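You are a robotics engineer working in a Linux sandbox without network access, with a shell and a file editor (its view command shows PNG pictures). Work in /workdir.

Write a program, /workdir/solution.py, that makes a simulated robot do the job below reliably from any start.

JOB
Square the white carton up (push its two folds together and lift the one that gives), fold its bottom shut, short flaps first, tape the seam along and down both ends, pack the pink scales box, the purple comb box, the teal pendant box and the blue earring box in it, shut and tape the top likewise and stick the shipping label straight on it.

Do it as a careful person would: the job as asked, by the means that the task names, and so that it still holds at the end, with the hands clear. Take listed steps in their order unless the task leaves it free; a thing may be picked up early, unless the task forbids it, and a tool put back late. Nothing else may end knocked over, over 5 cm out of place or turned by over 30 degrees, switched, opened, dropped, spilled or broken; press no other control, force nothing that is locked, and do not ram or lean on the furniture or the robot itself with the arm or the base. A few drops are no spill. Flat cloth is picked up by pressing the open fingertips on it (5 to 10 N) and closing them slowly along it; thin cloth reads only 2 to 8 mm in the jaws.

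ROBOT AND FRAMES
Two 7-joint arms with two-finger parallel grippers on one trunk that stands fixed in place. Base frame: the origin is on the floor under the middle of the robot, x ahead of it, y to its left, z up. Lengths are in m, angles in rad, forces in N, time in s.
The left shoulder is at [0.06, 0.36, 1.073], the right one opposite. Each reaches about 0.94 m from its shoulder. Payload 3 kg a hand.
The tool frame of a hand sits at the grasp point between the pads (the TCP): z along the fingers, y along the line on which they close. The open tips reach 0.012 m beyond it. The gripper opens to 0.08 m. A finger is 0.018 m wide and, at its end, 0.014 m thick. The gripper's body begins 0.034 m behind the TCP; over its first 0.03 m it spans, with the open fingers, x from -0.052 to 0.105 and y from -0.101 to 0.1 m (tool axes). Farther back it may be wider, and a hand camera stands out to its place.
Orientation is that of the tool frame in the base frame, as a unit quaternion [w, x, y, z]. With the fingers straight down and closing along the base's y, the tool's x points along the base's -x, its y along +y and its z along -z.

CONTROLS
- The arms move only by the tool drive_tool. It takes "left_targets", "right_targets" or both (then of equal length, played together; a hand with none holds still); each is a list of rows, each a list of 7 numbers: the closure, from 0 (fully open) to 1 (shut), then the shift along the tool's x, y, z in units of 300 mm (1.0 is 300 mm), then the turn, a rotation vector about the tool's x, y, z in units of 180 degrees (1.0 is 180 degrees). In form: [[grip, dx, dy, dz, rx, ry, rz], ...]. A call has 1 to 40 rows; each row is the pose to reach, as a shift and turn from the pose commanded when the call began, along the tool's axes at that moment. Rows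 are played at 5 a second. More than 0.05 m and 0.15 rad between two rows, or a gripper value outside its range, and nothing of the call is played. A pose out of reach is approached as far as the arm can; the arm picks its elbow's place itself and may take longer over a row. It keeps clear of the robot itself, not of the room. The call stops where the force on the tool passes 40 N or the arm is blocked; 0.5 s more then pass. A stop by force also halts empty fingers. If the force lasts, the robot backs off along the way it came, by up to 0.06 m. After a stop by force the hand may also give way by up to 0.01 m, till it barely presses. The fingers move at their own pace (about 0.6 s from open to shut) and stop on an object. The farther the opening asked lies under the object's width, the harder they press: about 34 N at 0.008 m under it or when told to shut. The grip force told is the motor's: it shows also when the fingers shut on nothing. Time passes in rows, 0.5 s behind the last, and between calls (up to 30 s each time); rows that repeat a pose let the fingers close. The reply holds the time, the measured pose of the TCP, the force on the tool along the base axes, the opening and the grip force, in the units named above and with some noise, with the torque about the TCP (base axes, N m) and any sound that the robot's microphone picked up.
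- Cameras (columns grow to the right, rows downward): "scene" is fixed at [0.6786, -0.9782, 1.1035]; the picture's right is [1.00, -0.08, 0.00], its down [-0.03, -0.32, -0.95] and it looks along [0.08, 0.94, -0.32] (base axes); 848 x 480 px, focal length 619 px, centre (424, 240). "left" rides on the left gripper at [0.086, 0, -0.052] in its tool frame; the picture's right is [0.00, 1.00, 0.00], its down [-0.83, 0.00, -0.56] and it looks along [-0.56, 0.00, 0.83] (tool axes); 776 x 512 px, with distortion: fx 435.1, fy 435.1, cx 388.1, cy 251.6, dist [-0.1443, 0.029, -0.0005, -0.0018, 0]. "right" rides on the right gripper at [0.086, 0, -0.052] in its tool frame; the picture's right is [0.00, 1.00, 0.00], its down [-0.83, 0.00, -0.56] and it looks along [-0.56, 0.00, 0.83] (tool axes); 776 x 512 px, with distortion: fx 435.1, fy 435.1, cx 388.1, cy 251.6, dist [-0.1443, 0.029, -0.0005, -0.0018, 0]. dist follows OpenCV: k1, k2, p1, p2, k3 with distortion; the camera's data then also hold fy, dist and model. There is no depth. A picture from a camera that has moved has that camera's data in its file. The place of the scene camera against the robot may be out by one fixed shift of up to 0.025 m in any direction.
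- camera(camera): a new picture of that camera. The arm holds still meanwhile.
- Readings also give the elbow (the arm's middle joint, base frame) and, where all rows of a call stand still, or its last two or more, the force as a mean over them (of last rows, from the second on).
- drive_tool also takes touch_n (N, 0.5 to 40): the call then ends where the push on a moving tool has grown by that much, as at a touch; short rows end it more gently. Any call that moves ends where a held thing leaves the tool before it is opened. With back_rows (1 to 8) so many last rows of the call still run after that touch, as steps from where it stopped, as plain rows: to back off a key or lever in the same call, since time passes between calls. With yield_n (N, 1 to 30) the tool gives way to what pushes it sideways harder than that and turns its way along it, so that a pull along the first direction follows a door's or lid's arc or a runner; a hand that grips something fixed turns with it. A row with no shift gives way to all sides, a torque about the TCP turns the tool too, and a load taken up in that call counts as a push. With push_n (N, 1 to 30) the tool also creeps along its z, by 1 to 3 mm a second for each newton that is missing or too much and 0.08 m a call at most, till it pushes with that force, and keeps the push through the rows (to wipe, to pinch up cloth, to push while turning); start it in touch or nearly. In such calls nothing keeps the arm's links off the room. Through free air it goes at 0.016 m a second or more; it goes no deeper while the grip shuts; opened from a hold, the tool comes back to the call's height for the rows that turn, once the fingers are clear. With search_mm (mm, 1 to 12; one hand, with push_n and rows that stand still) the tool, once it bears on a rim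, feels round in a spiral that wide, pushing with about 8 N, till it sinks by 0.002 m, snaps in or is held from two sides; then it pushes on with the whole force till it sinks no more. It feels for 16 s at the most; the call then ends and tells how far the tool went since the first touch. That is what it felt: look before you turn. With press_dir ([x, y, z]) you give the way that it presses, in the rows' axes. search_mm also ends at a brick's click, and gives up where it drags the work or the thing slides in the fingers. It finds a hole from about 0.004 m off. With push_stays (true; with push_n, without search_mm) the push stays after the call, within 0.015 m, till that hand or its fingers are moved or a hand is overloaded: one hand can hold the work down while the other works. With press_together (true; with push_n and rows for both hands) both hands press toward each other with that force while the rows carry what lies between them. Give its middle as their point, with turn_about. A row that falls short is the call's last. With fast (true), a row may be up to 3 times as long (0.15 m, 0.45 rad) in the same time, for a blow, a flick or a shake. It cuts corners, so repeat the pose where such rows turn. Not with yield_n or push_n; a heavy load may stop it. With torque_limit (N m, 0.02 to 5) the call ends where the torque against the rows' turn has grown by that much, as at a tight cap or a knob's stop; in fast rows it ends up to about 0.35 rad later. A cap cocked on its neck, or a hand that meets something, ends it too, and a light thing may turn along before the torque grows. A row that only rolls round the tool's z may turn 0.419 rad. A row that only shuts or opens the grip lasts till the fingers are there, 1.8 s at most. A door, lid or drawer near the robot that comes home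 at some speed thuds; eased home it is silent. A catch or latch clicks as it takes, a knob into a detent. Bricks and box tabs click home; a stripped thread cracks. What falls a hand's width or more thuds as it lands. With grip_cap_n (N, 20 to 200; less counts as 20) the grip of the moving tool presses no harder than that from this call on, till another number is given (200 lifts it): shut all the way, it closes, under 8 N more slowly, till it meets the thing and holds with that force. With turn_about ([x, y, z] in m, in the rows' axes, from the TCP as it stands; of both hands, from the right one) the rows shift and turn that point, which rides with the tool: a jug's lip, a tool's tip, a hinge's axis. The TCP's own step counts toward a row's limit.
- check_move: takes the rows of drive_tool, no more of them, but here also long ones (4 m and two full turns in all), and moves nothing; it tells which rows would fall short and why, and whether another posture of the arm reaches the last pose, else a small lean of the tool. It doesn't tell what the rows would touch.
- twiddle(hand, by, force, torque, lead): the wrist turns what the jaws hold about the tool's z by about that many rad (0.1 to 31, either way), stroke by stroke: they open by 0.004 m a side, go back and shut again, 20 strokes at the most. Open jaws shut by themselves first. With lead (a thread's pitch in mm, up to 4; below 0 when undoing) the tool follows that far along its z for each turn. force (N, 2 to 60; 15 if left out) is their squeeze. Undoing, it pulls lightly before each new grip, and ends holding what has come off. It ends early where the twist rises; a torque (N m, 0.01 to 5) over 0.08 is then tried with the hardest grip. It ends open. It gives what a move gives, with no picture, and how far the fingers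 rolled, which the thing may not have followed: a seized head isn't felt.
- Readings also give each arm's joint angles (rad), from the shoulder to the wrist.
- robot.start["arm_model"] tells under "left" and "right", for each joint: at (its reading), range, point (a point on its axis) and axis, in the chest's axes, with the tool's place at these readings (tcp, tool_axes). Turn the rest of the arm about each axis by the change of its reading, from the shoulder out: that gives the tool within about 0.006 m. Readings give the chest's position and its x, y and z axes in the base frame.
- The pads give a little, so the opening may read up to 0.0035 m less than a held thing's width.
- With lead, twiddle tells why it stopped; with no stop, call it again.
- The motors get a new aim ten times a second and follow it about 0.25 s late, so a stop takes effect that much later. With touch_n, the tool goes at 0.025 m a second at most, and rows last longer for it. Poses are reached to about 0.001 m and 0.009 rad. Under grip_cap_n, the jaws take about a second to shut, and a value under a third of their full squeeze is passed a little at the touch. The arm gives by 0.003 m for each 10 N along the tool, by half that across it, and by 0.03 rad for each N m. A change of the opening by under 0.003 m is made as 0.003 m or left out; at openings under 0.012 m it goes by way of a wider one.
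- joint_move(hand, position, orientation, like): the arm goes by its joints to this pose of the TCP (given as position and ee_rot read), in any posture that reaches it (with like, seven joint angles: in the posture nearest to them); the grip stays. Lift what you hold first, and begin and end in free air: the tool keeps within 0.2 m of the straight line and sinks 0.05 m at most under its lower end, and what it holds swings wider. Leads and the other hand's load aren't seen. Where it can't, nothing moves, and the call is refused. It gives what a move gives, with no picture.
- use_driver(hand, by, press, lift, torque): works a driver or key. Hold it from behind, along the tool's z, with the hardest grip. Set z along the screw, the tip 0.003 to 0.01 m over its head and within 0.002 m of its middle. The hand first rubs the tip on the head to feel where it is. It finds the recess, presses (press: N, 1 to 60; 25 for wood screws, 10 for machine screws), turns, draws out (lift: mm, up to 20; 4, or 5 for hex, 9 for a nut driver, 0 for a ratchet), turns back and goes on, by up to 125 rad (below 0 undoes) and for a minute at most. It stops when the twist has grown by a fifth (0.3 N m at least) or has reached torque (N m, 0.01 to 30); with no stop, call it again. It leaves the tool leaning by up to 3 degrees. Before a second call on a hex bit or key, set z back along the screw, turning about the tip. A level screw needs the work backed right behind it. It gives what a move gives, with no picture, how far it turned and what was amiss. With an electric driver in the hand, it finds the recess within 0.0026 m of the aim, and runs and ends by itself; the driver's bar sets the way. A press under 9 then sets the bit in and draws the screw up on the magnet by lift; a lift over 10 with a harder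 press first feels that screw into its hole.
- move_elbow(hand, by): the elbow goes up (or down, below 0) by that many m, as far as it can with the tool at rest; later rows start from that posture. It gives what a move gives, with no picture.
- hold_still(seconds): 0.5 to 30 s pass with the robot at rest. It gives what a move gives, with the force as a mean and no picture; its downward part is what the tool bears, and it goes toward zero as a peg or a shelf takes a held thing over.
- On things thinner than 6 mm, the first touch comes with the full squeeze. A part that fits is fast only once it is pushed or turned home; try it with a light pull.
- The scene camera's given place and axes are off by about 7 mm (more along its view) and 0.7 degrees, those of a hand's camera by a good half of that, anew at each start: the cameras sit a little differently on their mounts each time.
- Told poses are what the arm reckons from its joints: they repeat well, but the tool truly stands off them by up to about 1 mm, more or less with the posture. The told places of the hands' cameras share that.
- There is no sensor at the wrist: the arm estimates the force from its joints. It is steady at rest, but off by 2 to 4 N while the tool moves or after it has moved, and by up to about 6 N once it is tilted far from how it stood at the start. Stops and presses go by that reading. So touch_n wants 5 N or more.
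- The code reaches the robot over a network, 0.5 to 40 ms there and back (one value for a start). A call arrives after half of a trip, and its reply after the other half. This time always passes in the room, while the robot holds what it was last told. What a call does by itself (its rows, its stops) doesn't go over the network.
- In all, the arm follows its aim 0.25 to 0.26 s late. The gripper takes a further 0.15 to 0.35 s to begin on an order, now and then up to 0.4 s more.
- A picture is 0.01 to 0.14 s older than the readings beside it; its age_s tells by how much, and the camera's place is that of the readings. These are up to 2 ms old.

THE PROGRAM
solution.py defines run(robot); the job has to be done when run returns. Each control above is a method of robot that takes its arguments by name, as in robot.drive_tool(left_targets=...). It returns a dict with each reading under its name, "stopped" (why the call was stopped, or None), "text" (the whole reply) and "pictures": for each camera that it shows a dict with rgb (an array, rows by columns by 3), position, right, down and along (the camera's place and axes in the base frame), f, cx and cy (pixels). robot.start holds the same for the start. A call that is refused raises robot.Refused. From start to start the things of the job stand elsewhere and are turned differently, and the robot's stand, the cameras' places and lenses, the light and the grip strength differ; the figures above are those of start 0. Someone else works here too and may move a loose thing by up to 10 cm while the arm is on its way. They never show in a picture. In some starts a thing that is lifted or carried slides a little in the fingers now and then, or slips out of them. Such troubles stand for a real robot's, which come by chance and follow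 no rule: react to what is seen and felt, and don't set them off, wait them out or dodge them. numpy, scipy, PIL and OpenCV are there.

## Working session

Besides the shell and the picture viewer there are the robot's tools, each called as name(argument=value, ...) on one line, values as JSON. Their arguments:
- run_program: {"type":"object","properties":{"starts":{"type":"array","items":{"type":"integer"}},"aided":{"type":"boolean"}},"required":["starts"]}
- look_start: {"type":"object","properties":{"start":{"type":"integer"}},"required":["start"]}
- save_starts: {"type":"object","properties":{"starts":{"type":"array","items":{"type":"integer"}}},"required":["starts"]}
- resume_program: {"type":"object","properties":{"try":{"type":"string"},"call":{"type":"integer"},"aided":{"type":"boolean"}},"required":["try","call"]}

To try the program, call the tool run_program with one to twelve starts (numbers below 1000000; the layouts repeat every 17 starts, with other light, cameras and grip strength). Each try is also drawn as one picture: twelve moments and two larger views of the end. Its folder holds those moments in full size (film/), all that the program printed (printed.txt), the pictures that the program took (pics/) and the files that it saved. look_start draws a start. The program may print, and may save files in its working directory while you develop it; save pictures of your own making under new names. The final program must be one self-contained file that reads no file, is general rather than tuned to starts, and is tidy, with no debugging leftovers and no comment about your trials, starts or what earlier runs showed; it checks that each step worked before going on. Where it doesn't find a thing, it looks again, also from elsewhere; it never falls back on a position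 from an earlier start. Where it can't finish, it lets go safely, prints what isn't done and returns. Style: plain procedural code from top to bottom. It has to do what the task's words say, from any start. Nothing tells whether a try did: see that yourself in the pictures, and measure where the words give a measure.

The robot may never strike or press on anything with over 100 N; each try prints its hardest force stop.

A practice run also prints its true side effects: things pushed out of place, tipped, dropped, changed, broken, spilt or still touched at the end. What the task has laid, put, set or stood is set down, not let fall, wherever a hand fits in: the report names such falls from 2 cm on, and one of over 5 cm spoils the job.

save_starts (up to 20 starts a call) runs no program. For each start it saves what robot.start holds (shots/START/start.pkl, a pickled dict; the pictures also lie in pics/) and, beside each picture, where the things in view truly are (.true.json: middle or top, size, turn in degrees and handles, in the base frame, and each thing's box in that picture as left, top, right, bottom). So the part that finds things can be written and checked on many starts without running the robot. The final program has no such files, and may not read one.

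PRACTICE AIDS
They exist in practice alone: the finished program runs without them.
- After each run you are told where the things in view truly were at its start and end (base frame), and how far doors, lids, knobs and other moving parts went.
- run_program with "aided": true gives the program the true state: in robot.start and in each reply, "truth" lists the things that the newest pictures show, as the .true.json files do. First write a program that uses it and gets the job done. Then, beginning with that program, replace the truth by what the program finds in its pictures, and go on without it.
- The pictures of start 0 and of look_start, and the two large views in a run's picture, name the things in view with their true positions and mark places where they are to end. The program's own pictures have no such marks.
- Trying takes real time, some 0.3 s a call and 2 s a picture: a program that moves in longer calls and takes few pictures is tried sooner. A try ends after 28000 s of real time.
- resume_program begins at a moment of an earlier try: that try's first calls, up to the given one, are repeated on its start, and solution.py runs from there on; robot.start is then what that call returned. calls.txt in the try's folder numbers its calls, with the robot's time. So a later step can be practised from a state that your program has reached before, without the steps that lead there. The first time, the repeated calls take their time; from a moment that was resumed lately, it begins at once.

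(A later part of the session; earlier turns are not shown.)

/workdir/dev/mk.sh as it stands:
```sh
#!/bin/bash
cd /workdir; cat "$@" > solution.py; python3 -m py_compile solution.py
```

```bash
cd /workdir && cat src/c_vis.py src/d_things.py
```

```text
# ---------------------------------------------------------------- seeing

CAMERA = pose([0.0864, 0, -0.0522], rot(Y, -34.22) @ rot(Z, 90))
# Each hue begins at one colour and is full at another; colours are log(red / green), log(blue / green).
HUES = {"pink": ((0.09, 0.04), (0.23, 0.1)), "purple": ((0.105, 0.16), (0.27, 0.42)),
        "teal": ((0.12, -0.28), (-0.16, -0.19)), "blue": ((-0.08, 0.115), (-0.21, 0.3)),
        "brown": ((0.1, -0.2), (0.22, -0.44))}


def project(view, points):
    """The pixels (column, row) of points in the base frame; NaN behind the camera or far outside."""
    p = (points - view["eye"][:3, 3]) @ view["eye"][:3, :3]
    depth = np.where(p[..., 2] > 0.01, p[..., 2], np.nan)
    x, y = p[..., 0] / depth, p[..., 1] / depth
    r2 = x * x + y * y
    k1, k2, p1, p2, k3 = view["dist"]
    k = np.where(r2 < 2.0, 1 + r2 * (k1 + r2 * (k2 + r2 * k3)), np.nan)
    return (view["cx"] + view["f"] * (x * k + 2 * p1 * x * y + p2 * (r2 + 2 * x * x)),
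            view["cy"] + view["fy"] * (y * k + 2 * p2 * x * y + p1 * (r2 + 2 * y * y)))


def sample(view, layer, points):
    """A layer's values at the points; NaN outside the picture and behind the fingers."""
    u, v = np.nan_to_num(project(view, points), nan=-9.0)
    return map_coordinates(view[layer], [v, u], order=1, cval=np.nan)


def make_view(picture, opening, camera):
    """Turns a hand camera's picture into one layer per colour. The fingers' grey, as first seen, is the white."""
    view = {k: picture[k] for k in ("f", "fy", "cx", "cy", "dist")}
    told = pose(picture["position"], np.column_stack([picture[k] for k in ("right", "down", "along")]))
    view["tool"] = tool = told @ inv(CAMERA)
    view["eye"] = tool @ camera["mount"] @ CAMERA
    r, g, b = np.log(cv2.GaussianBlur(picture["rgb"].astype(np.float32), (0, 0), 0.8) + 4).transpose(2, 0, 1)
    view.update(red=r - g, yellow=b - g, light=g)
    greys = apply(tool, [[0.0096, side * (opening / 2 + y), z] for side in (1, -1)
                         for y in (0.0105, 0.0115, 0.0125) for z in (-0.003, 0, 0.003)])
    u, v, light = (view[k] - camera.setdefault(k, np.nanmedian(sample(view, k, greys)))
                   for k in ("red", "yellow", "light"))
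    fingers = np.zeros(g.shape, np.uint8)
    for side in (1, -1):
        corners = [[x, side * (opening / 2 + y), z] for x in (-0.011, 0.012)
                   for y, z in ((-0.002, 0.012), (0.016, 0.012), (-0.002, -0.04), (0.032, -0.03))]
        pixels = np.column_stack(project(view, apply(tool, corners)))
        cv2.fillConvexPoly(fingers, cv2.convexHull(np.int32(pixels[np.isfinite(pixels[:, 0])])), 1)
    hidden = np.where(fingers > 0, np.nan, 0)
    grey = np.clip(2 - np.hypot(u - 0.03, v + 0.04) / 0.1, 0, 1)
    view["pad"] = np.clip(np.median(g) + 0.3 - g, 0, 1)
    view["black"] = np.clip(-0.3 - light, 0, 0.7) / 0.7 + hidden
    view["white"] = grey * np.clip(light + 1.2, 0, 0.6) / 0.6 + hidden
    view["paper"] = grey * np.clip(light + 0.7, 0, 0.7) / 0.7 + hidden
    for name, (begin, full) in HUES.items():
        (a, b), du, dv = np.subtract(full, begin), u - begin[0], v - begin[1]
        view[name] = np.clip((du * a + dv * b - 1.5 * abs(du * b - dv * a)) / (a * a + b * b), 0, 1) + hidden
    return view


def prism(colour, corners, bottom, top, spacing=0.008):
    """An upright prism as points on its edges, each with the normals of the two faces that meet there."""
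    a = np.array([[x, y, 0.0] for x, y in corners])
    b = np.roll(a, -1, axis=0)
    normals = [unit(np.cross(q - p, Z)) for p, q in zip(a, b)]
    points = []
    for i, (p, q) in enumerate(zip(a, b)):
        for start, end, other in ((p + top * Z, q + top * Z, Z), (p + bottom * Z, q + bottom * Z, -Z),
                                  (p + bottom * Z, p + top * Z, normals[i - 1])):
            n = round(norm(end - start) / spacing)
            points += [(start + (k + 0.5) / n * (end - start), normals[i], other) for k in range(n)]
    return (colour, *np.array(points).transpose(1, 0, 2))


def block(colour, size, middle=(0, 0, 0), spacing=0.008):
    (x, y, z), (a, b, c) = middle, np.asarray(size) / 2
    return prism(colour, [(x - a, y - b), (x + a, y - b), (x + a, y + b), (x - a, y + b)], z - c, z + c, spacing)


def drum(colour, x, y, radius, bottom, top):
    angles = np.linspace(0, 2 * np.pi, 20, endpoint=False)
    return prism(colour, np.column_stack([x + radius * np.cos(angles), y + radius * np.sin(angles)]), bottom, top,
                 min(0.008, radius / 2))


def contrast(views, model, poses, reach):
    """For each pose, from 0 to 1: how much of the model's colour ends just at its outline."""
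    R, t = poses[:, :3, :3], poses[:, None, :3, 3]
    total = seen = outline = 0
    for view in views:
        eye = (view["eye"][:3, 3] - t) @ R
        for colour, points, first, second in model:
            rim = (((eye - points) * first).sum(2) > 0) != (((eye - points) * second).sum(2) > 0)
            out = reach * (first + second) / (1 + (first * second).sum(1, keepdims=True))
            inside, outside = (sample(view, colour, p @ R.transpose(0, 2, 1) + t) for p in (points - out, points + out))
            valid = rim & np.isfinite(inside - outside)
            total = total + np.where(valid, inside - outside, 0).sum(1)
            seen, outline = seen + valid.sum(1), outline + rim.sum(1)
    return total / np.maximum(seen, 0.6 * outline / len(views))


def refine(views, model, T, reach, free=(0, 1, 5)):
    """The pose near T whose outline fits best, and how well. free: shifts along and turns about T's axes."""
    lever = max(norm(part[1], axis=1).max() for part in model)

    def moved(values):
        change = np.zeros(6)
        change[list(free)] = values
        return T @ pose(change[:3], Rotation.from_rotvec(change[3:] / lever).as_matrix())

    fine = max(0.0003, 0.003 * min(norm(view["eye"][:3, 3] - T[:3, 3]) for view in views))
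    best = np.zeros(len(free))
    for reach in np.geomspace(reach, fine, 4):
        simplex = best + reach * np.vstack([np.zeros(len(free)), np.eye(len(free))])
        best = minimize(lambda v: -sum(contrast(views, model, moved(v)[None], reach * s)[0] for s in (0.5, 1)), best,
                        method="Nelder-Mead",
                        options=dict(initial_simplex=simplex, xatol=reach / 12, fatol=1, maxfev=60 * len(free))).x
    return moved(best), contrast(views, model, moved(best)[None], 2 * fine)[0]


def search(views, model, middle, radius, yaws, step):
    """The best upright pose of the model within radius of middle, and how well it fits."""
    colour, points = model[0][:2]
    anchor = points.mean(0)
    offsets = np.arange(-radius, radius + 1e-6, step)
    spots = np.array([middle + x * X + y * Y + anchor[2] * Z for x in offsets for y in offsets])
    patch = np.array([[x, y, 0] for x in (-1, 0, 1) for y in (-1, 0, 1)]) * step * 1.5
    filled = np.max([np.nan_to_num(sample(view, colour, spots[:, None] + patch)).mean(1) for view in views], axis=0)
    spots = spots[(filled > 0.3) | (norm((spots - middle)[:, :2], axis=1) < 2 * step)]
    turns = [rot(Z, yaw) for yaw in yaws]
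    poses = np.array([pose(spot - R @ anchor, R) for spot in spots for R in turns])
    thinned = [(part[0], *(a[::max(1, len(a) // 80)] for a in part[1:])) for part in model]
    scores = np.concatenate([contrast(views, thinned, poses[i:i + 2000], step) for i in range(0, len(poses), 2000)])
    fits = []
    for _ in range(3):
        T = poses[scores.argmax()]
        fits.append(refine(views, model, T, step))
        scores[(norm(poses[:, :3, 3] - T[:3, 3], axis=1) < 2.5 * step) & (poses[:, :3, 0] @ T[:3, 0] > 0.9)] = -1
    return max(fits, key=lambda fit: fit[1])


def calibrate(pictures, opening):
    """Finds how a hand's camera sits on its mount from the edges of the dark finger pads."""
    camera = {"mount": np.eye(4)}
    views = [make_view(picture, opening, camera) for picture in pictures]
    view = dict(views[0], pad=np.min([view["pad"] for view in views], axis=0))
    edges = [(np.multiply([x, opening / 2 + y, z], [1, side, 1]), first, second)
             for side in (1, -1) for k in np.linspace(0, 1, 6)
             for x, y, z, first, second in ((0.0096, 0.003 + 0.004 * k, 0.0094, X, Z),
                                            (-0.008, 0.001 + 0.005 * k, -0.0056, -X, -Z),
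                                            (0.0096, 0.0091, 0.012 * k - 0.0046, X, side * Y),
                                            (0.013 * k - 0.0062, 0.0083, -0.0056, -Z, side * Y))]
    pads = [("pad", *np.array(edges).transpose(1, 0, 2))]
    steps = np.arange(-0.0135, 0.014, 0.0015)
    poses = np.array([view["tool"] @ pose([x, y, z]) for x in steps for y in steps for z in steps])
    seen, _ = refine([view], pads, poses[contrast([view], pads, poses, 0.0015).argmax()], 0.0015, (0, 1, 2, 3))
    camera = {"mount": inv(seen) @ view["tool"]}
    make_view(pictures[0], opening, camera)
    return camera


# ---------------------------------------------------------------- the things on the table

TABLE = 0.74  # height of the table top
BOXES = {"pink": (0.1, 0.055, 0.032), "purple": (0.11, 0.05, 0.024), "teal": (0.07, 0.05, 0.028),
         "blue": (0.055, 0.05, 0.03)}

# The carton's lowest and highest corner at each stage, from the middle of its walls.
SHAPES = {"flat": ([-0.136, -0.207, -0.007], [0.136, 0.207, 0.003]),
          "lying": ([-0.136, -0.0888, -0.1235], [0.136, 0.0888, 0.1235]),
          "standing": ([-0.1235, -0.0888, -0.136], [0.1235, 0.0888, 0.136]),
          "bottom up": ([-0.1235, -0.0888, -0.136], [0.1235, 0.0888, 0.0535]),
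          "on end": ([-0.136, -0.0888, -0.1235], [0.0535, 0.0888, 0.1235]),
          "open": ([-0.1235, -0.0888, -0.052], [0.1235, 0.0888, 0.136]),
          "shut": ([-0.1235, -0.0888, -0.052], [0.1235, 0.0888, 0.0535])}

# What each thing looks like, and the room it takes as blocks (lowest and highest corner), in its own frame.
models = {name: [block(name, size)] for name, size in BOXES.items()}
models["gun"] = [drum("teal", 0.0345, 0.0092, 0.0365, 0.0259, 0.026),
                 block("teal", (0.121, 0.019, 0.032), (-0.092, -0.017, 0), 0.006)]
models["label"] = [block("paper", (0.114, 0.076, 0.0002), spacing=0.004),
                   block("black", (0.118, 0.12, 0.075), (0.03, 0, -0.0375), 0.016)]
solids = {name: [(-np.array(size) / 2, np.array(size) / 2)] for name, size in BOXES.items()}
solids["gun"] = [([-0.153, -0.028, -0.029], [-0.03, -0.005, 0.017]), ([-0.035, -0.045, -0.029], [0.09, 0.03, 0.029]),
                 ([-0.002, 0.03, -0.029], [0.074, 0.063, 0.029]), ([0.09, -0.063, -0.029], [0.154, 0.03, 0.029])]
solids["label"] = [([-0.03, -0.06, -0.075], [0.09, 0.06, 0.002]), ([-0.057, -0.04, -0.004], [-0.03, 0.04, 0.002])]

things = {}  # the poses of the things that are on the table
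cameras = {}


def look(hand):
    ask("camera", camera=hand)
    return make_view(latest["pictures"][hand], width(hand), cameras[hand])


def see(name, views, radius=0.13):
    """Looks for a thing around its last place. Notes its pose and returns True if it is there."""
    last = things[name]
    spread, step = {"gun": (180, 0.008), "label": (60, 0.008), "carton": (45, 0.012)}.get(name, (90, 0.008))
    found, fit = search(views, models[name], last[:3, 3], radius, yaw_of(last) + np.arange(-spread, spread, 9), step)
    if fit > 0.45:
        things[name] = found
    return fit > 0.45


def locate(name, hand, height=0.98):
    """Finds a thing from above its last place, else from places along the table."""
    x, y = things[name][:2, 3]
    spots = [(min(x - 0.02 - 0.8 * (height - 0.98), 0.74), y, height, 0.13)] + [(0.56, y + dy, 1.1, 0.45) for dy in (0, 0.18, -0.18)]
    for x, y, z, radius in spots:
        spot = pose([x, y, z], axes())
        if reachable(hand, spot):
            travel(height, **{hand: spot})
            view = look(hand)
            if see(name, [view], radius):
                return view
    raise Trouble(f"the {name} {'box ' * (name in BOXES)}is not to be seen")


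def shape_carton(stage, T):
    """Notes the carton's stage and place. Flaps are narrower than their walls; those on top are left out."""
    low, high = np.array(SHAPES[stage])
    colour, points, first, second = block("white", high - low, (low + high) / 2)
    along, up, top = {"flat": (1, 0, 1), "lying": (2, 0, 0.11), "on end": (2, 0, 0.11)}.get(stage, (0, 2, 0.048))
    points[abs(points[:, up]) > 0.054, along] *= 1 - 0.004 / high[along]
    if stage == "flat":  # it gapes a little toward its right fold
        points[:, 2] -= 0.02 * points[:, 1] * (points[:, 2] > -0.006)
    keep = points[:, 2] < top
    models["carton"] = [(colour, points[keep], first[keep], second[keep])]
    solids["carton"] = [(low, high)]
    things["carton"] = at_height(T, TABLE - low[2])


def locate_carton():
    """Both hands stand off at the erect carton's sides and look at it."""
    for height, lean, radius in ((0.93, 85, 0.12), (1.05, 68, 0.25)):
        x, y = things["carton"][:2, 3]
        spots = {hand: pose([x, min(y + side * 0.28, 0.17), height], axes(side * 90, lean)) for hand, side in SIDE.items()}
        tuck_elbow(spots["left"])
        travel(0, **spots)
        views = [look(hand) for hand in HANDS]
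        rough, _ = search(views, models["carton"], things["carton"][:3, 3], radius, np.arange(-45, 45, 9), 0.012)
        (left, left_fit), (right, right_fit) = (refine([view], models["carton"], rough, 0.01) for view in views)
        if min(left_fit, right_fit) > 0.4 and close(left, right, 0.035, 8):
            things["carton"] = between(left, right, 0.5)
            return things["carton"]
    raise Trouble("the carton does not have the shape it should")


def survey():
    """Calibrates the hand cameras and finds everything on the table."""
    pictures = {hand: [latest["pictures"][hand]] for hand in HANDS}
    for x, left, right in ((0.55, 0.3, -0.5), (0.62, 0.12, -0.26)):
        move(pose([x, left, 1.08], axes()), pose([x, right, 1.08], axes()), rest=1)
        for hand in HANDS:
            ask("camera", camera=hand)
            pictures[hand].append(latest["pictures"][hand])
    views = {}
    for hand in HANDS:
        cameras[hand] = calibrate(pictures[hand], width(hand))
        views[hand] = [make_view(picture, width(hand), cameras[hand]) for picture in pictures[hand][1:]]
    shape_carton("flat", placed(0.7, -0.2, 0))
    things["gun"] = placed(0.75, -0.5, TABLE + 0.029)
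    things["label"] = placed(0.8, 0.15, TABLE + 0.075)
    things.update({name: placed(0.72, 0.2, TABLE + size[2] / 2) for name, size in BOXES.items()})
    for name in things:
        hand = "right" if name in ("carton", "gun") else "left"
        if not see(name, views[hand], 0.3):
            locate(name, hand, 1.05)


# ---------------------------------------------------------------- keeping clear

def cloud(blocks, spacing=0.012):
    """Points that fill blocks."""
    return np.concatenate([np.stack(np.meshgrid(*[np.linspace(a, b, int((b - a) / spacing) + 2) for a, b in zip(*corners)]),
                                    axis=-1).reshape(-1, 3) for corners in blocks])


BODY = np.concatenate([cloud([([-0.025, -0.102, -0.11], [0.025, 0.102, -0.036]),
                              ([-0.052, -0.02, -0.098], [-0.025, 0.02, -0.058]),
                              ([0.025, -0.015, -0.072], [0.108, 0.015, -0.034])]),
                       cloud([([-0.045, -0.045, -0.22], [0.045, 0.045, -0.11])], 0.025)])
FINGER = cloud([([-0.009, 0, -0.015], [0.009, 0.014, 0.012]), ([-0.01, 0, -0.036], [0.01, 0.026, -0.018])])


def hand_points(T, opening):
    finger = FINGER + opening / 2 * Y
    return apply(T, np.concatenate([BODY, finger, finger * [1, -1, 1]]))


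def obstacles(*names):
    return [(things[name], low, high) for name in names for low, high in solids[name]]


def others(name):
    """All that stands on the table but one thing, and the board at the table's far side."""
    return obstacles(*(other for other in things if other != name)) + [(np.eye(4), [0.96, -0.45, 0], [2, 0.1, 2])]


def gap(points, blocks):
    """The least distance of points from blocks; below 0 where they reach into one."""
    least = np.inf
    for T, low, high in blocks:
        local = (points - T[:3, 3]) @ T[:3, :3]
        outside = np.maximum(low - local, local - high)
        least = min(least, (norm(np.maximum(outside, 0), axis=1) + np.minimum(outside.max(1), 0)).min())
    return least
```

```bash
cd /workdir && cat src/e_boxes.py src/f_carton.py
```

```text
# ---------------------------------------------------------------- the boxes

WORK = placed(0.645, -0.138, 0)  # where the erect carton stands: both hands reach all round it
CARRY = 0.98  # a height at which a held box passes over the open flaps

# The hand fits into the carton only across its middle, 0.028 m to one side, so the boxes are stacked there. For each:
# that side, where its middle goes across the carton, how high its bottom is, and how far above that it is held.
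STACK = {"pink": (1, 0, 0.004, 0.023), "purple": (1, 0, 0.036, 0.016),
         "teal": (-1, -0.036, 0.06, 0.016), "blue": (1, 0.036, 0.06, 0.016)}


def box_grasp(name, B, blocks, room=0.006):
    """The grasp with the most room for the left hand on a box at B, or None. The wrist keeps off the open flaps."""
    side, across, _, hold = STACK[name]
    best = None
    for yaw in yaw_of(B) + np.arange(-360, 361, 180):
        T = tips([*B[:2, 3], TABLE + hold], axes(yaw), (0.028 - side * across, 0, 0))
        if -170 < yaw < 70 and T[1, 3] > WORK[1, 3] + 0.23 and reachable("left", T) and reachable("left", at_height(T, CARRY)):
            free = min(gap(hand_points(T, BOXES[name][1] + 0.016), blocks), 0.02 - abs(yaw - 60 * side) * 1e-5)
            if free > room:
                best, room = T, free
    return best


def drag_path(name, keep_out, to_grasp):
    """Tool poses that slide a box under two fingertips out of keep_out and, if asked, to where it can be grasped."""
    B, blocks, outline = things[name], others(name), cloud(solids[name])
    x, y, z = B[:3, 3]
    length, _, height = BOXES[name]

    def is_free(T):
        points = hand_points(T, 0.02)
        return (-170 < np.degrees(to_numbers(T)[5]) < 70 and reachable("left", T)
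                and min(gap(points, blocks), points[:, 2].min() - TABLE) > 0.008)

    spots = [(tilt, tips(apply(B, [end * (length / 2 - 0.022), 0, height / 2]), axes(yaw, lean) @ rot(X, tilt),
                         (-0.009 * np.sign(lean), 0.024 * np.sign(tilt), 0.012)))
             for lean, tilt in ((0, 0), (-15, 0), (20, 0), (-30, 0), (0, -15), (0, 15), (-25, -15), (-25, 15))
             for end in (0, -1, 1) for yaw in (0, -30, 30, -60, 60, -90, -120)]
    spots = [(tilt, T) for tilt, T in spots if is_free(T) and is_free(raised(T, 0.05))]
    shifts = np.arange(-0.2, 0.201, 0.02)
    changes = sorted(((dx, dy, turn) for dx in shifts for dy in shifts for turn in range(-60, 61, 30)),
                     key=lambda change: np.hypot(*change[:2]) + abs(change[2]) / 1500)
    room = min(0.005, gap(apply(B, outline), blocks) - 0.001)
    for dx, dy, turn in changes:
        goal = placed(x + dx, y + dy, z, yaw_of(B) + turn)
        if x + dx < min(x, 0.62) or y + dy > max(y, 0.32) or gap(apply(goal, outline), blocks + keep_out) < 0.012:
            continue
        slides = [between(B, goal, share) for share in np.linspace(0, 1, 9)]
        if all(gap(apply(T, outline), blocks) > room for T in slides) and (
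                not to_grasp or box_grasp(name, goal, blocks + keep_out, 0.012) is not None):
            for tilt, spot in spots:  # a tilted hand bears with one finger, which cannot turn the box
                path = [T @ inv(B) @ spot for T in slides]
                if not (tilt and turn) and all(map(is_free, path[::-1])):
                    return path
    return None


def next_drag(name, keep_out, to_grasp):
    """The box to slide, and its path: the given box if it can go, else the nearest one that can make way for it."""
    for wanted in sorted({True, to_grasp}, reverse=True):
        path = drag_path(name, keep_out, wanted)
        if path:
            return name, path
    around = [(pose(things[name][:3, 3]), [-0.11, -0.2, -1], [0.11, 0.16, 0.005])]
    for other in sorted(set(BOXES) & set(things) - {name}, key=lambda other: norm((things[other] - things[name])[:2, 3])):
        path = gap(apply(things[other], cloud(solids[other])), around) < 0 and drag_path(other, keep_out + around, False)
        if path:
            return other, path
    raise Trouble(f"there is no room to take the {name} box")


def hover(name, hand, T, height):
    """Goes to T and looks again. True if the thing is still about where it was."""
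    before = things[name]
    travel(height, **{hand: T})
    if see(name, [look(hand)]):
        return close(before, things[name], 0.008, 8)
    move(**{hand: at_height(T, height)})
    locate(name, hand, height)
    return False


def drag_box(name, path):
    before = things[name]
    grip(left=0.02)
    if not hover(name, "left", raised(path[0], 0.04), CARRY):
        return
    path = [pose(things[name][:3, 3] - before[:3, 3]) @ T for T in path]
    move(left=raised(path[0], 0.01), step=0.01, touch_n=6)
    if move(left=raised(path[0], -0.006), step=0.002, touch_n=5):
        height = aims["left"][2, 3] - 0.0025
        move(left=[at_height(T, height) for T in path], step=0.008, turn=0.06, rest=1)
        things[name] = path[-1] @ inv(path[0]) @ things[name]
    move(left=raised(aims["left"], 0.05))
    locate(name, "left")


def clear_boxes(keep_out):
    """Slides the boxes out of the given blocks."""
    for _ in range(12):
        gaps = {name: gap(apply(things[name], cloud(solids[name])), keep_out) for name in BOXES}
        name = min(gaps, key=gaps.get)
        if gaps[name] > 0:
            return
        drag_box(*next_drag(name, keep_out, False))
    raise Trouble("the boxes are in the carton's way")


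def pick_box(name):
    view = locate(name, "left")
    for other in set(BOXES) & set(things) - {name}:
        see(other, [view])
    for _ in range(10):
        grasp = box_grasp(name, things[name], others(name))
        if grasp is None:
            drag_box(*next_drag(name, [], True))
            continue
        before = things[name]
        grip(left=BOXES[name][1] + 0.016)
        if not hover(name, "left", raised(grasp, 0.045), CARRY):
            continue
        grasp = things[name] @ inv(before) @ grasp
        move(left=raised(grasp, 0.035))
        if not move(left=grasp, step=0.004, rest=1, touch_n=6):
            grip(left=0, grip_cap_n=20)
            if abs(width("left") - BOXES[name][1]) < 0.007:
                return
            grip(left=0.07)
        locate(name, "left")
    raise Trouble(f"the {name} box could not be grasped")


def stow_box(name):
    """Carries the held box into the carton and sets it on the stack. Down on the floor, a tilt keeps the wrist clear."""
    side, _, bottom, hold = STACK[name]
    tilt = 7 if bottom < 0.01 else 0
    K, R = at_height(things["carton"], TABLE), rot(Y, tilt) @ axes(side * 90)
    travel(CARRY, left=at_height(K @ pose(0.028 * Y, R), CARRY))
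    for _ in range(4):
        place = K @ pose([-0.001 * tilt, side * 0.028, bottom + hold + 0.0004 * tilt], R)
        move(left=at_height(place, CARRY - 0.02), rest=1)
        if not move(left=raised(place, 0.012), step=0.005, touch_n=9) or aims["left"][2, 3] < TABLE + 0.11:
            break
        # The camera is the first part to come down on a flap's edge; the hand's back meets the other flap later.
        K = K @ pose(0.005 * (-side if aims["left"][2, 3] > TABLE + 0.148 else side) * Y)
    else:
        raise Trouble("the hand does not fit into the carton")
    if aims["left"][2, 3] < place[2, 3] + 0.014:
        move(left=at_height(place, TABLE + 0.028), step=0.002, touch_n=5)
    grip(left=BOXES[name][1] + 0.012)
    move(left=at_height(place, CARRY - 0.02), step=0.02)


def in_carton(name):
    """Looks into the open carton from above for a box's colour."""
    K = things["carton"]
    travel(CARRY - 0.02, left=at_height(K, CARRY) @ pose([0, 0, 0], axes(90 * STACK[name][0])))
    spots = apply(K, cloud([([-0.11, -0.075, 0], [0.11, 0.075, 0])], 0.005))
    return np.nansum(sample(look("left"), name, spots) > 0.5) > 30


def pack_boxes():
    true_up("open")
    park("right")
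    for name in BOXES:
        for _ in range(6):
            try:
                pick_box(name)
                stow_box(name)
            except Slipped:
                grip(left=BOXES[name][1] + 0.012)
            things[name] = placed(*aims["left"][:2, 3], TABLE + BOXES[name][2] / 2)
            if in_carton(name):
                break
        else:
            raise Trouble(f"the {name} box could not be packed")
        del things[name]


# ---------------------------------------------------------------- squaring and turning the carton

def at_folds(F, left, right, leans=(8, 8), depths=(0.008, 0.008)):
    """Both hands' poses with the fingers' inner edges, so far from their tips, at points (y, z) over the table."""
    return [at_height(F, TABLE) @ tips([0, *point], axes(side * 90, lean), (0.009, 0, 0.012 - depth))
            for side, point, lean, depth in zip((1, -1), (left, right), leans, depths)]


def squeeze():
    return (force("left")[1] - force("right")[1]) / 2


def locate_flat():
    y = things["carton"][1, 3]
    travel(1, **{hand: pose([0.6, y + side * 0.19, 1], axes()) for hand, side in SIDE.items()})
    if not see("carton", [look(hand) for hand in HANDS]):
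        park("left")
        locate("carton", "right", 1.08)


def lay_out():
    """Slides the flat carton, and any box in its way, so that there is room at both folds and at the work place."""
    fixed, outline = obstacles("gun", "label"), cloud(solids["carton"], 0.02)

    def worth(F):
        hands = np.concatenate([hand_points(T, 0.05) for T in at_folds(F, (0.216, 0.01), (-0.216, 0.01))])
        points = np.concatenate([hands, apply(F, outline)])
        crowding = sum(max(F[1, 3] + 0.3 - things[name][1, 3], 0) for name in BOXES)
        return min(gap(points, fixed), 0.015) - 0.02 * crowding - 0.01 * abs(F[1, 3] - WORK[1, 3]) - 0.0005 * abs(yaw_of(F))

    for _ in range(4):
        F = things["carton"]
        goal = max((placed(WORK[0, 3], y, F[2, 3], yaw) for y in np.arange(-0.33, -0.1, 0.005) for yaw in (0, -5, 5)), key=worth)
        clear_boxes([(goal, [-0.145, -0.21, -1], [0.145, 0.212, 0.01]), (goal, [-0.05, 0, -1], [0.05, 0.245, 0.01]),
                     (WORK, [-0.14, -0.1, 0], [0.24, 0.105, 0.93])])
        if close(F, goal, 0.008, 3):
            return
        grip(0.004, 0.004)
        pair = [tips(apply(F, [-0.02, side * 0.155, 0.011]), rot(Y, -12) @ axes(side * 58)) for side in (1, -1)]
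        travel(0.92, left=raised(pair[0], 0.07), right=raised(pair[1], 0.07))
        for hand, T in zip(HANDS, pair):
            move(**{hand: raised(T, 0.008)}, step=0.006, touch_n=8)
            move(**{hand: raised(aims[hand], -0.02)}, step=0.002, touch_n=5)
        pair = [raised(aims[hand], -0.003) for hand in HANDS]
        move_both([pair] + [[between(F, goal, share) @ inv(F) @ T for T in pair] for share in np.linspace(0.1, 1, 10)],
                  step=0.006, turn=0.04, rest=1)
        things["carton"] = goal
        locate_flat()
    raise Trouble("the flat carton could not be laid out")


# While the carton opens, its bottom corner stays on the table and both folds rise. Each line gives:
# the slope of the long and of the short wall, the hands' leans, how far along its wall each hand is,
# how deep below the fingertips each bears, how far the corner has slid, and the slack at each hand.
OPENING = np.array([[0, 0, 8, 8, 0.24, 0.17, 0.008, 0.008, 0, 0],
                    [0, 10, 8, 8, 0.24, 0.17, 0.008, 0.008, 0, 0],
                    [0, 30, 15, 8, 0.24, 0.17, 0.008, 0.008, 0, 0.002],
                    [15, 40, 25, 8, 0.24, 0.17, 0.008, 0.008, 0.015, 0.003],
                    [26, 54, 38, 15, 0.24, 0.17, 0.008, 0.008, 0.05, 0.002],
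                    [34, 66, 52, 25, 0.24, 0.17, 0.008, 0.008, 0.09, 0.003],
                    [45, 72, 65, 40, 0.235, 0.17, 0.004, 0.004, 0.13, 0.004],
                    [57, 75, 75, 58, 0.225, 0.165, 0, 0, 0.13, 0.004],
                    [68, 45, 78, 58, 0.225, 0.165, 0, 0, 0.13, 0.004],
                    [70, 20, 78, 52, 0.225, 0.165, 0, 0, 0.13, 0.004]])


def heading(degrees):
    return np.array([np.cos(np.radians(degrees)), np.sin(np.radians(degrees))])


def open_tube(F, half):
    """From fingers that press both folds, half apart from F: opens the carton past square and leaves it lying."""
    def pair(long, short, left_lean, right_lean, left, right, left_depth, right_depth, slid, slack):
        corner = np.array([half - 0.24 + slid, 0.009])
        return at_folds(F, corner + left * heading(long) + [slack, 0],
                        corner + (right + 2 * half - 0.41) * heading(180 - short) - [slack, 0],
                        (left_lean, right_lean), (left_depth, right_depth))

    def follow(lines):
        move_both([pair(*line) for a, b in zip(lines, lines[1:]) for line in np.linspace(a, b, 13)[1:]], rest=2)

    def upright(slope, slack):
        left = np.array([half - 0.106, 0.009]) + 0.225 * heading(slope)
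        return at_folds(F, left, left + (0.1775 + slack) * heading(slope + 90), (85, 85), (0, 0))

    follow(OPENING[:8])
    inward = 0.012 * unit(aims["right"][:3, 3] - aims["left"][:3, 3])
    move(pose(inward) @ aims["left"], pose(-inward) @ aims["right"], step=0.0015, touch_n=6)
    ask("hold_still", seconds=4)
    follow(OPENING[7:])
    move(right=pose(-0.03 * Y) @ aims["right"], step=0.005)
    move(right=upright(90, 0.03)[1])
    move(left=[upright(slope, 0)[0] for slope in np.linspace(70, 90, 11)], rest=2)
    move(right=upright(90, -0.001)[1], step=0.005, rest=2)
    move(*(pose(0.03 * side * Y) @ aims[hand] for hand, side in SIDE.items()), step=0.005, rest=2)
    shape_carton("lying", F @ pose([0, half - 0.1945, 0]))


def press_folds():
    """Brings the fingers against both folds of the flat carton. Returns its pose and the folds' distance from its middle."""
    for _ in range(4):
        lay_out()
        F = things["carton"]
        grip(0.05, 0.05)
        left, right = at_folds(F, (0.215, 0.07), (-0.215, 0.07))
        tuck_elbow(left)
        travel(0.95, left=left, right=right)
        see("carton", [look(hand) for hand in HANDS])
        if close(F, things["carton"], 0.012, 4):
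            if not (move(*at_folds(F, (0.215, 0.025), (-0.215, 0.025)), step=0.015, touch_n=8)
                    or move(*at_folds(F, (0.215, 0.01), (-0.215, 0.01)), step=0.004, rest=2, touch_n=8)):
                for half in np.arange(0.209, 0.194, -0.002):
                    move(*at_folds(F, (half, 0.01), (-half, 0.01)), rest=2)
                    if squeeze() > 7:
                        return F, half
        locate_flat()
    raise Trouble("the fingers do not meet the carton's folds")


def square_up():
    F, half = press_folds()
    open_tube(F, half)
    locate_carton()
    carry_carton("standing", WORK, 90, (0.05, 0), 90, 0.07)


def carry_carton(stage, goal, pitch, hold, lean, opening):
    """Presses the long walls between both hands and moves the carton to goal, just over the table, pitching it forward.

    stage is what it then is; hold (x, z) and lean say where and how the fingers then bear on it.
    """
    K, corners = things["carton"], cloud([SHAPES[stage]], 1)

    def pair(share, half, lift):
        T = between(K, goal, share) @ pose([0, 0, 0], rot(Y, pitch * (share - 1)))
        T = raised(T, TABLE + lift - apply(T, corners)[:, 2].min())
        return [T @ tips([hold[0], side * half, hold[1]], axes(side * 90, lean), (0.009 * (lean < 90), 0, 0.012))
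                for side in (1, -1)]

    grip(opening, opening)
    move_both([pair(0, 0.15, 0.05), pair(0, 0.125, 0)])
    move(*pair(0, 0.096, 0), step=0.008, rest=2)
    for half in np.arange(0.087, 0.08, -0.001):
        move(*pair(0, half, 0.003), step=0.002, rest=2)
        if squeeze() > 8:
            break
    else:
        raise Trouble("the fingers do not meet the carton's walls")
    move_both([pair(share, half, 0.005) for share in np.linspace(0, 1, 25)], step=0.012, rest=2)
    move(*pair(1, half, 0.002), step=0.003, rest=1)
    move(*pair(1, 0.11, 0.002), step=0.005, rest=1)
    move(*pair(1, 0.15, 0.05))
    shape_carton(stage, goal)


def true_up(stage):
    """Finds the carton and, where need be, moves it back to the work place. Returns its pose."""
    for _ in range(4):
        K = locate_carton()
        if close(at_height(K, 0), WORK, 0.008, 2.5):
            return K
        carry_carton(stage, WORK, 0, (0, 0.044), 77, 0.07)
    raise Trouble("the carton does not stay in its place")


def turn_over():
    shape_carton("bottom up", things["carton"])
    locate_carton()
    carry_carton("on end", pose(0.055 * X) @ WORK, 90, (0.02, 0.015), 90, 0.03)
    locate_carton()
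    carry_carton("open", WORK, 90, (0.022, 0.044), 77, 0.07)


# ---------------------------------------------------------------- folding

def fold_short_flaps(C):
    """Bends both end flaps far in, each with one finger of an open hand, so that they stay flat. C: between the creases."""
    def pair(inward, z, lean, pitch):
        return [C @ tips([end * (0.1218 - inward), 0, z], rot(Y, -pitch * (end > 0)) @ axes(-90 * end, lean), (0, -0.054, 0.012))
                for end in (-1, 1)]

    grip(0.08, 0.08)
    move(C @ pose([-0.18, 0.15, 0.15], axes(90, 30)), C @ pose([0.12, -0.16, 0.15], axes(-90, 30)))
    move(*pair(-0.015, 0.115, 20, 25))
    move(*pair(-0.015, 0.072, 20, 22), step=0.01)
    move_both([pair(0.005, 0.072, 20, 20), pair(0.02, 0.069, 20, 18), pair(0.032, 0.062, 20, 16), pair(0.042, 0.045, 20, 14),
               pair(0.042, 0.02, 18, 10)], step=0.005, rest=1)
    blocked = move_both([pair(0.04, 0, 16, 5), pair(0.038, -0.036, 15, 0), pair(0.028, -0.037, 15, 0)], step=0.003, touch_n=25)
    ask("hold_still", seconds=3)  # the creases take a set
    move_both([pair(0.038, -0.025, 15, 0), pair(0.04, 0.02, 16, 5), pair(0.042, 0.1, 20, 12)], step=0.008)
    move(C @ pose([-0.15, 0.14, 0.13], axes(90, 40)), C @ pose([0.1, -0.14, 0.13], axes(-90, 40)))
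    return not blocked


def fold_long_flaps(C):
    """Bends both long flaps down flat and lets them spring back half way. False if they jam."""
    def pair(angle, off):
        radius, lean = 0.065 - angle * 0.0001, 65 - 0.1 * max(angle - 45, 0)
        y, z = [0.0868, 0.001] + radius * heading(90 + angle) + (0.0108 + off) * heading(angle)
        return [C @ tips([-0.025 * side, side * y, z], axes(side * 90, lean), (0, 0, 0.005)) for side in (1, -1)]

    grip(0.05, 0.05)
    move_both([pair(0, 0.03), pair(0, 0.008)], rest=1)
    reached = 0
    for angle in (45, 90):
        if move_both([pair(a, 0) for a in np.linspace(reached, angle, 12)], rest=3, touch_n=20):
            break
        reached = angle
    move_both([pair(a, 0.003) for a in np.linspace(reached, 0, 12)])
    return reached == 90


def spread_long_flaps(C):
    """Bends both long flaps back upright, so that the hands fit between them again."""
    grip(0.02, 0.02)
    for y, z, step in ((0.13, 0.15, 0.04), (0.045, 0.12, 0.04), (0.045, 0.068, 0.01), (0.09, 0.068, 0.005), (0.075, 0.15, 0.01)):
        move(*(C @ tips([-0.03 * side, side * y, z], axes(side * 90, 35)) for side in (1, -1)), step=step, rest=2)


def fold_flaps(stage):
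    for attempt in range(3):
        if attempt:
            spread_long_flaps(raised(true_up(stage), 0.0505))
        C = raised(true_up(stage), 0.0505)
        if fold_short_flaps(C) and fold_long_flaps(C):
            return
    raise Trouble("the flaps do not fold down")
```

```bash
cd /workdir && cat src/mk.sh; cat dev/tp.sh dev/tr.sh dev/show.sh; cat dev/x.py; ls dev; ls; ls runs 2>/dev/null | tail -12; cat dev/hooks.py 2>/dev/null
```

```text
#!/bin/bash
# mk.sh: final build. mk.sh dev [LAST] [extra.py]: with hooks
cd /workdir; cat src/[a-h]_*.py > solution.py
if [ "$1" = dev ]; then cat dev/hooks.py >> solution.py; echo "LAST, SCENE = ${2:-99}, True" >> solution.py; [ -n "$3" ] && cat $3 >> solution.py; fi
python3 -c "import solution" && wc -l solution.py
#!/bin/bash
# tp.sh DIR [from] [to]: compact taping log
grep -E "roll|PRINT|handle|STEP|TROUBLE|heard|lay_tape" /workdir/runs/$1/log.txt | grep -v "pic v" | sed -E 's/ t[0-9]+ / /; s/\/roll:[0-9]+//; s/ e-?[0-9]+,[0-9]+//; s/roll_on_end/end/; s/press_top/top/; s/tape_seam\///; s/heard: //; s/, /,/g' | cut -c1-110 | awk -v a=${2:-0} -v b=${3:-9999} '{if ($1+0>0) n=$1+0} n>=a && n<=b'
#!/bin/bash
# tr.sh RUN [n]: lines before TROUBLE of each start of a run
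cd /workdir; for d in runs/$1_*; do echo "== $d"; grep -v "pic v\|^     =" $d/log.txt | grep -B${2:-3} -E "^TROUBLE|^DONE" | cut -c1-${W:-260}; grep -a -A30 Traceback $d/printed.txt | tail -5; done
#!/bin/bash
# show.sh cols scale glob : log of last run + montage
cd /workdir; d=$(dev/last.sh); echo $d; cut -c1-${W:-200} $d/log.txt | tail -n ${N:-60}; grep -a -A12 Traceback $d/printed.txt | tail -8
[ -n "$3" ] && python3 dev/mont.py $1 $2 $(for g in ${@:3}; do ls $d/$g*.png; done); true
def run(robot):
    latest.update(robot.start, robot=robot)
    for hand in HANDS: aims[hand] = tool(hand)
    jaws.update(left=0.064, right=0); aims["left"][2,3] -= 0.003
    S = placed(SX, SY, 0.9295, SYAW)
    hold = inv(rolling(S, END + 0.02, -0.05, 2)) @ tool("right")
    log("      S hold", np.round(hold, 3).tolist())
    def roll(x, z, slant, twist=0, yaw=0, step=0.004):
        sounds.clear()
        move(right=rolling(S @ pose([x, 0, 0], rot(Z, yaw)), 0, z, slant) @ pose(hold[:3, 3], rot(Z, twist) @ hold[:3, :3]), step=step, turn=0.05, rest=2)
        g = D["T"].get("teal tape gun"); a = None
        if g: d = np.subtract(g["handles"][0], g["centre"]); a = round(np.degrees(np.arctan2(-d[0], d[2])) - 10.5, 1), g["yaw"], g["tilt"]
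        log("      S", np.round([x, z, slant, twist, yaw], 3).tolist(), a, latest["right_contact_force"][::2], latest["right_wrist_torque"], latest["right_grip_width"], sounds)
        return set(sounds)
    for slant, yaw, most in ((-10, 0, 0), (2, 3, 0), (2, -3, 0), (-10, 0, 9), (2, 3, 9), (2, -3, 9)):
        roll(END + 0.025, -0.05, slant, 0, yaw, 0.02)
        free = latest["right_wrist_torque"][1]
        for x in END + np.arange(0.014, -0.002, -0.002):
            roll(x, -0.05, slant, 0, yaw)
            if free - latest["right_wrist_torque"][1] > 0.3: break
        x -= 0.002
        heard = roll(x, -0.05, slant, -1 - most * 0.8, yaw) | roll(x, -0.035, slant, -2 - most, yaw)
        roll(END + 0.025, -0.035, slant, 0, yaw)
        if "rip" in heard: roll(END + 0.03, 0.04, 15, 0, yaw, 0.02)
    roll(END + 0.025, -0.05, 2, step=0.02)
    move(left=raised(aims["left"], 0.12)); move(left=pose([0.72, 0.02, 1.0], axes(75, 65))); snap("left", "a")
a.jpg
a.png
b.jpg
cal.pkl
chk2d.py
ck.pkl
col.py
dbg.py
el.py
exp_label.py
fake.py
guns.pkl
hooks.py
k1.py
kin.py
last.sh
lay.py
layouts.py
lib0.py
log.txt
m.jpg
m1.jpg
m_left0.jpg
m_left1.jpg
m_right0.jpg
m_right1.jpg
m_scene0.jpg
m_scene1.jpg
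mk.sh
mont.py
mounts.pkl
p.py
p_flip.py
p_look.py
p_look2.py
p_sq.py
plan.py
q.py
q2.py
s1.py
s2.py
s3.py
s4.py
s5.py
s6.py
s7.py
s8.py
show.sh
sub.py
t.py
t1.py
tools.py
top.py
tp.sh
tr.sh
vt.py
x.py
__pycache__
ck.pkl
dev
log.txt
pics
runs
shots
solution.py
src
start0
071_start8
072_start8
073_start13
074_start13
075_start1
075_start11
075_start13
075_start16
075_start2
075_start3
075_start6
075_start8


# ======================= development hooks =======================
import sys, json, pickle, glob, time, traceback
LOG = open("log.txt", "w"); CK = open("ck.pkl", "wb"); D = {"n": 0, "calls": 0, "T": {}, "last": {}}
NAMES = {"pink": "pink scales box", "purple": "purple comb box", "teal": "teal pendant box", "blue": "blue earring box", "gun": "teal tape gun", "label": "shipping label"}
def log(*a): print(*a, file=LOG, flush=True)
def where():
    f = sys._getframe(2); out = []
    while f and f.f_code.co_name != "run":
        if f.f_code.co_name not in ("ask", "drive", "move", "move_both", "<listcomp>", "<lambda>", "<dictcomp>", "<genexpr>", "_ask", "_see", "_look", "_wrapped"): out.append(f)
        f = f.f_back
    return "/".join(g.f_code.co_name for g in out[:2][::-1]) + ":%d" % (out[0].f_lineno if out else 0)
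def carton_text(T):
    c = T.get("white carton")
    return "" if not c else "C%s y%s t%s %s" % (c["centre"], c["yaw"], c["tilt"], " ".join("%s=%d" % ("".join(w[0].upper() if w == "back" else w[0] for w in k.split()[2:4]), round(t["now"])) for k, t in sorted(T.items()) if "now" in t and abs(t["now"]) > 1.5 and k.split()[2:4] not in (["back", "wall"], ["right", "wall"])))
def truth_changes():
    T = D["T"] = {t["name"]: t for t in latest.get("truth") or []}; out = []
    now = {"carton": carton_text(T), **{k: "%s%s y%s t%s" % (k, T[n]["centre"], T[n]["yaw"], T[n]["tilt"]) for k, n in NAMES.items() if n in T}}
    for k, s in now.items():
        if s and D["last"].get(k) != s: out.append(s); D["last"][k] = s
    return "; ".join(out).replace(", ", " ").replace(" 0.", " .").replace("[0.", "[.").replace("-0.", "-.")
_ask0, _see0, _look0 = ask, see, look
def _ask(control, **a):
    D["calls"] += 1
    try: _ask0(control, **a)
    except Trouble as e: log("REFUSED", where(), e); raise
    ch = truth_changes()
    if control != "camera":
        hs = [h for h in HANDS if h + "_targets" in a] or HANDS
        extra = [l[:140] for l in latest["text"].split("\n") if not l.startswith(("left_", "right_", "chest", "t:", "truth", "left joints", "right joints")) and l.strip()]
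        extra = ["TOUCH" if "as much as was asked" in l else l for l in extra]
        log("%d t%.0f %s" % (D["calls"], latest["t"], where()), *["%s%s F%s T%.2f w%.1f e%.0f,%.0f" % (h[0], np.round(np.array(latest[h + "_position"]) * 1000).astype(int).tolist(), np.round(force(h)).astype(int).tolist(), latest[h + "_wrist_torque"][1], width(h) * 1000, latest[h + "_elbow"][1] * 100, latest[h + "_elbow"][2] * 100) for h in hs], *extra)
    if ch: log("     =", ch)
def _see(name, views, radius=0.13):
    t0 = time.process_time(); ok = _see0(name, views, radius); T = things[name]; t = D["T"].get(NAMES.get(name)); err = ""
    if t: err = "err %s %.0f" % (np.round((T[:3, 3] - t["centre"]) * 1000).astype(int), (yaw_of(T) - t["yaw"] + 45) % 90 - 45)
    log("   see", name, ok, "%.2f" % D.get("fit", 0), T[:2, 3].round(4), "%.1f" % yaw_of(T), err, "%.1fs" % (time.process_time() - t0))
    return ok
_search0 = search
def search(*a):
    r = _search0(*a); D["fit"] = r[1]; return r
def snap(cam, tag=""):
    ask("camera", camera=cam); keep(cam, tag)
def keep(cam, tag):
    D["n"] += 1; p = latest["pictures"][cam]; nm = "v%03d_%s_%s" % (D["n"], cam, tag)
    cv2.imwrite(nm + ".png", p["rgb"][..., ::-1])
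    json.dump({**{k: np.asarray(v).tolist() for k, v in p.items() if k != "rgb"}, "truth": latest.get("truth"), "hands": {h: tool(h).tolist() for h in HANDS}, "opening": width(cam) if cam in HANDS else 0, "things": {k: v.tolist() for k, v in things.items()}, "camera": {k: np.asarray(v).tolist() for k, v in cameras.get(cam, {}).items()}}, open(nm + ".json", "w"))
    log("   pic", nm)
def _look(hand):
    v = _look0(hand); keep(hand, where().split("/")[-1].split(":")[0]); return v
_refine0 = refine
def refine(views, model, *a):
    r = _refine0(views, model, *a)
    if sys._getframe(1).f_code.co_name == "<genexpr>": log("   fit %.2f" % r[1], r[0][:2, 3].round(4), "%.1f" % yaw_of(r[0]))
    return r
_print0 = print
def print(*a, **k):
    _print0(*a, **k)
    if "file" not in k: log("PRINT", *a)
_lc0 = locate_carton
def locate_carton():
    K = _lc0(); T = D["T"]; log("   carton seen", K[:2, 3].round(4), "%.1f" % yaw_of(K)); return K
_sh0 = see_handle
def see_handle():
    r = _sh0(); g = D["T"].get("teal tape gun"); log("   handle", (r[0][:3, 3] * 1000).round(), r[0][2, 0].round(3), "plate %.0f" % (r[1] * 1000), g and (apply(inv(tool("right")), g["centre"]) * 1000).round()); return r
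ask, see, look = _ask, _see, _look
STATE = ("aims", "jaws", "things", "cameras", "models", "solids")
def run(robot):
    latest.update(robot.start, robot=robot); first = 0; t0 = time.time()
    for hand in HANDS: aims[hand], jaws[hand] = tool(hand), 0.08
    if latest["t"] > 0:
        best = None
        for f in sorted(glob.glob("/workdir/runs/*/ck.pkl")):
            with open(f, "rb") as fh:
                while True:
                    try: e = pickle.load(fh)
                    except Exception: break
                    if abs(e["t"] - latest["t"]) < 20 and np.abs(np.array(e["at"]) - [latest[h + "_position"] for h in HANDS]).max() < 0.002 and (best is None or abs(e["t"] - latest["t"]) <= abs(best["t"] - latest["t"])): best = e
        first = best["step"]; D["calls"] = best["calls"]
        for k in STATE:
            if k in best: globals()[k].update(best[k])
    for number, (name, step) in list(enumerate(STEPS))[first:LAST]:
        pickle.dump({"step": number, "t": latest["t"], "calls": D["calls"], "at": [latest[h + "_position"] for h in HANDS], **{k: globals()[k] for k in STATE}}, CK); CK.flush()
        log("#### STEP %d %s at call %d t%.0f real %.0f" % (number, name, D["calls"], latest["t"], time.time() - t0))
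        try:
            if number and SCENE: snap("scene", "step%d" % number)
            step()
        except Trouble as trouble:
            log("TROUBLE", trouble, [(f.name, f.lineno) for f in traceback.extract_tb(trouble.__traceback__)][1:]); log([latest[h + "_joint angles"] for h in HANDS], [latest[h + "_elbow"] for h in HANDS]); print("TROUBLE", name, trouble)
            snap("scene", "trouble"); snap("left", "trouble"); snap("right", "trouble"); return
    snap("scene", "end"); log("DONE real %.0f" % (time.time() - t0))
```

```bash
cd /workdir && sed -i 's/SX, SY, 0.9295, SYAW/0.6398, -0.1416, 0.9295, 0.0/' dev/x.py && src/mk.sh dev 99 dev/x.py && grep -n "^10[0-9] \|^9[5-9] " runs/075_start8/log.txt | cut -c1-200
```

```text
1357 solution.py
149:95 t207 tape_seam/take_gun:957 r[728, -621, 769] F[1, 0, 0] T0.16 w50.2 e-48,120
150:96 t208 take_gun/grip:169 r[728, -621, 769] F[2, 0, 0] T-0.12 w22.1 e-48,121
154:98 t210 tape_seam/bring_gun:1000 r[727, -622, 794] F[0, -1, -4] T0.00 w22.1 e-47,122
156:99 t218 tape_seam/bring_gun:1001 r[722, -428, 951] F[1, 1, -5] T0.30 w22.1 e-43,126
158:100 t220 tape_seam/bring_gun:1001 r[723, -436, 963] F[0, 3, -4] T0.28 w22.1 e-49,121
160:101 t224 tape_seam/bring_gun:1002 r[807, -142, 982] F[0, 2, -4] T0.26 w22.1 e-37,119
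165:103 t226 lay_tape/roll:1022 r[812, -148, 1070] F[0, 1, -4] T0.23 w22.1 e-36,123
167:104 t227 roll_on_end/roll:1022 r[806, -149, 1070] F[0, 0, -4] T0.29 w22.1 e-36,124
169:105 t228 roll_on_end/roll:1022 r[803, -149, 1070] F[1, 0, -4] T0.25 w22.1 e-36,125
171:106 t229 roll_on_end/roll:1022 r[802, -148, 1070] F[3, 0, -4] T-0.04 w22.1 e-36,125
173:107 t230 roll_on_end/roll:1022 r[800, -148, 1070] F[4, 0, -4] T-0.39 w22.1 e-36,125
175:108 t232 roll_on_end/roll:1022 r[800, -148, 1070] F[4, 1, -4] T-0.41 w22.1 e-36,125
177:109 t233 roll_on_end/roll:1022 r[800, -149, 1071] F[5, 0, -4] T-0.47 w22.4 e-36,125
```

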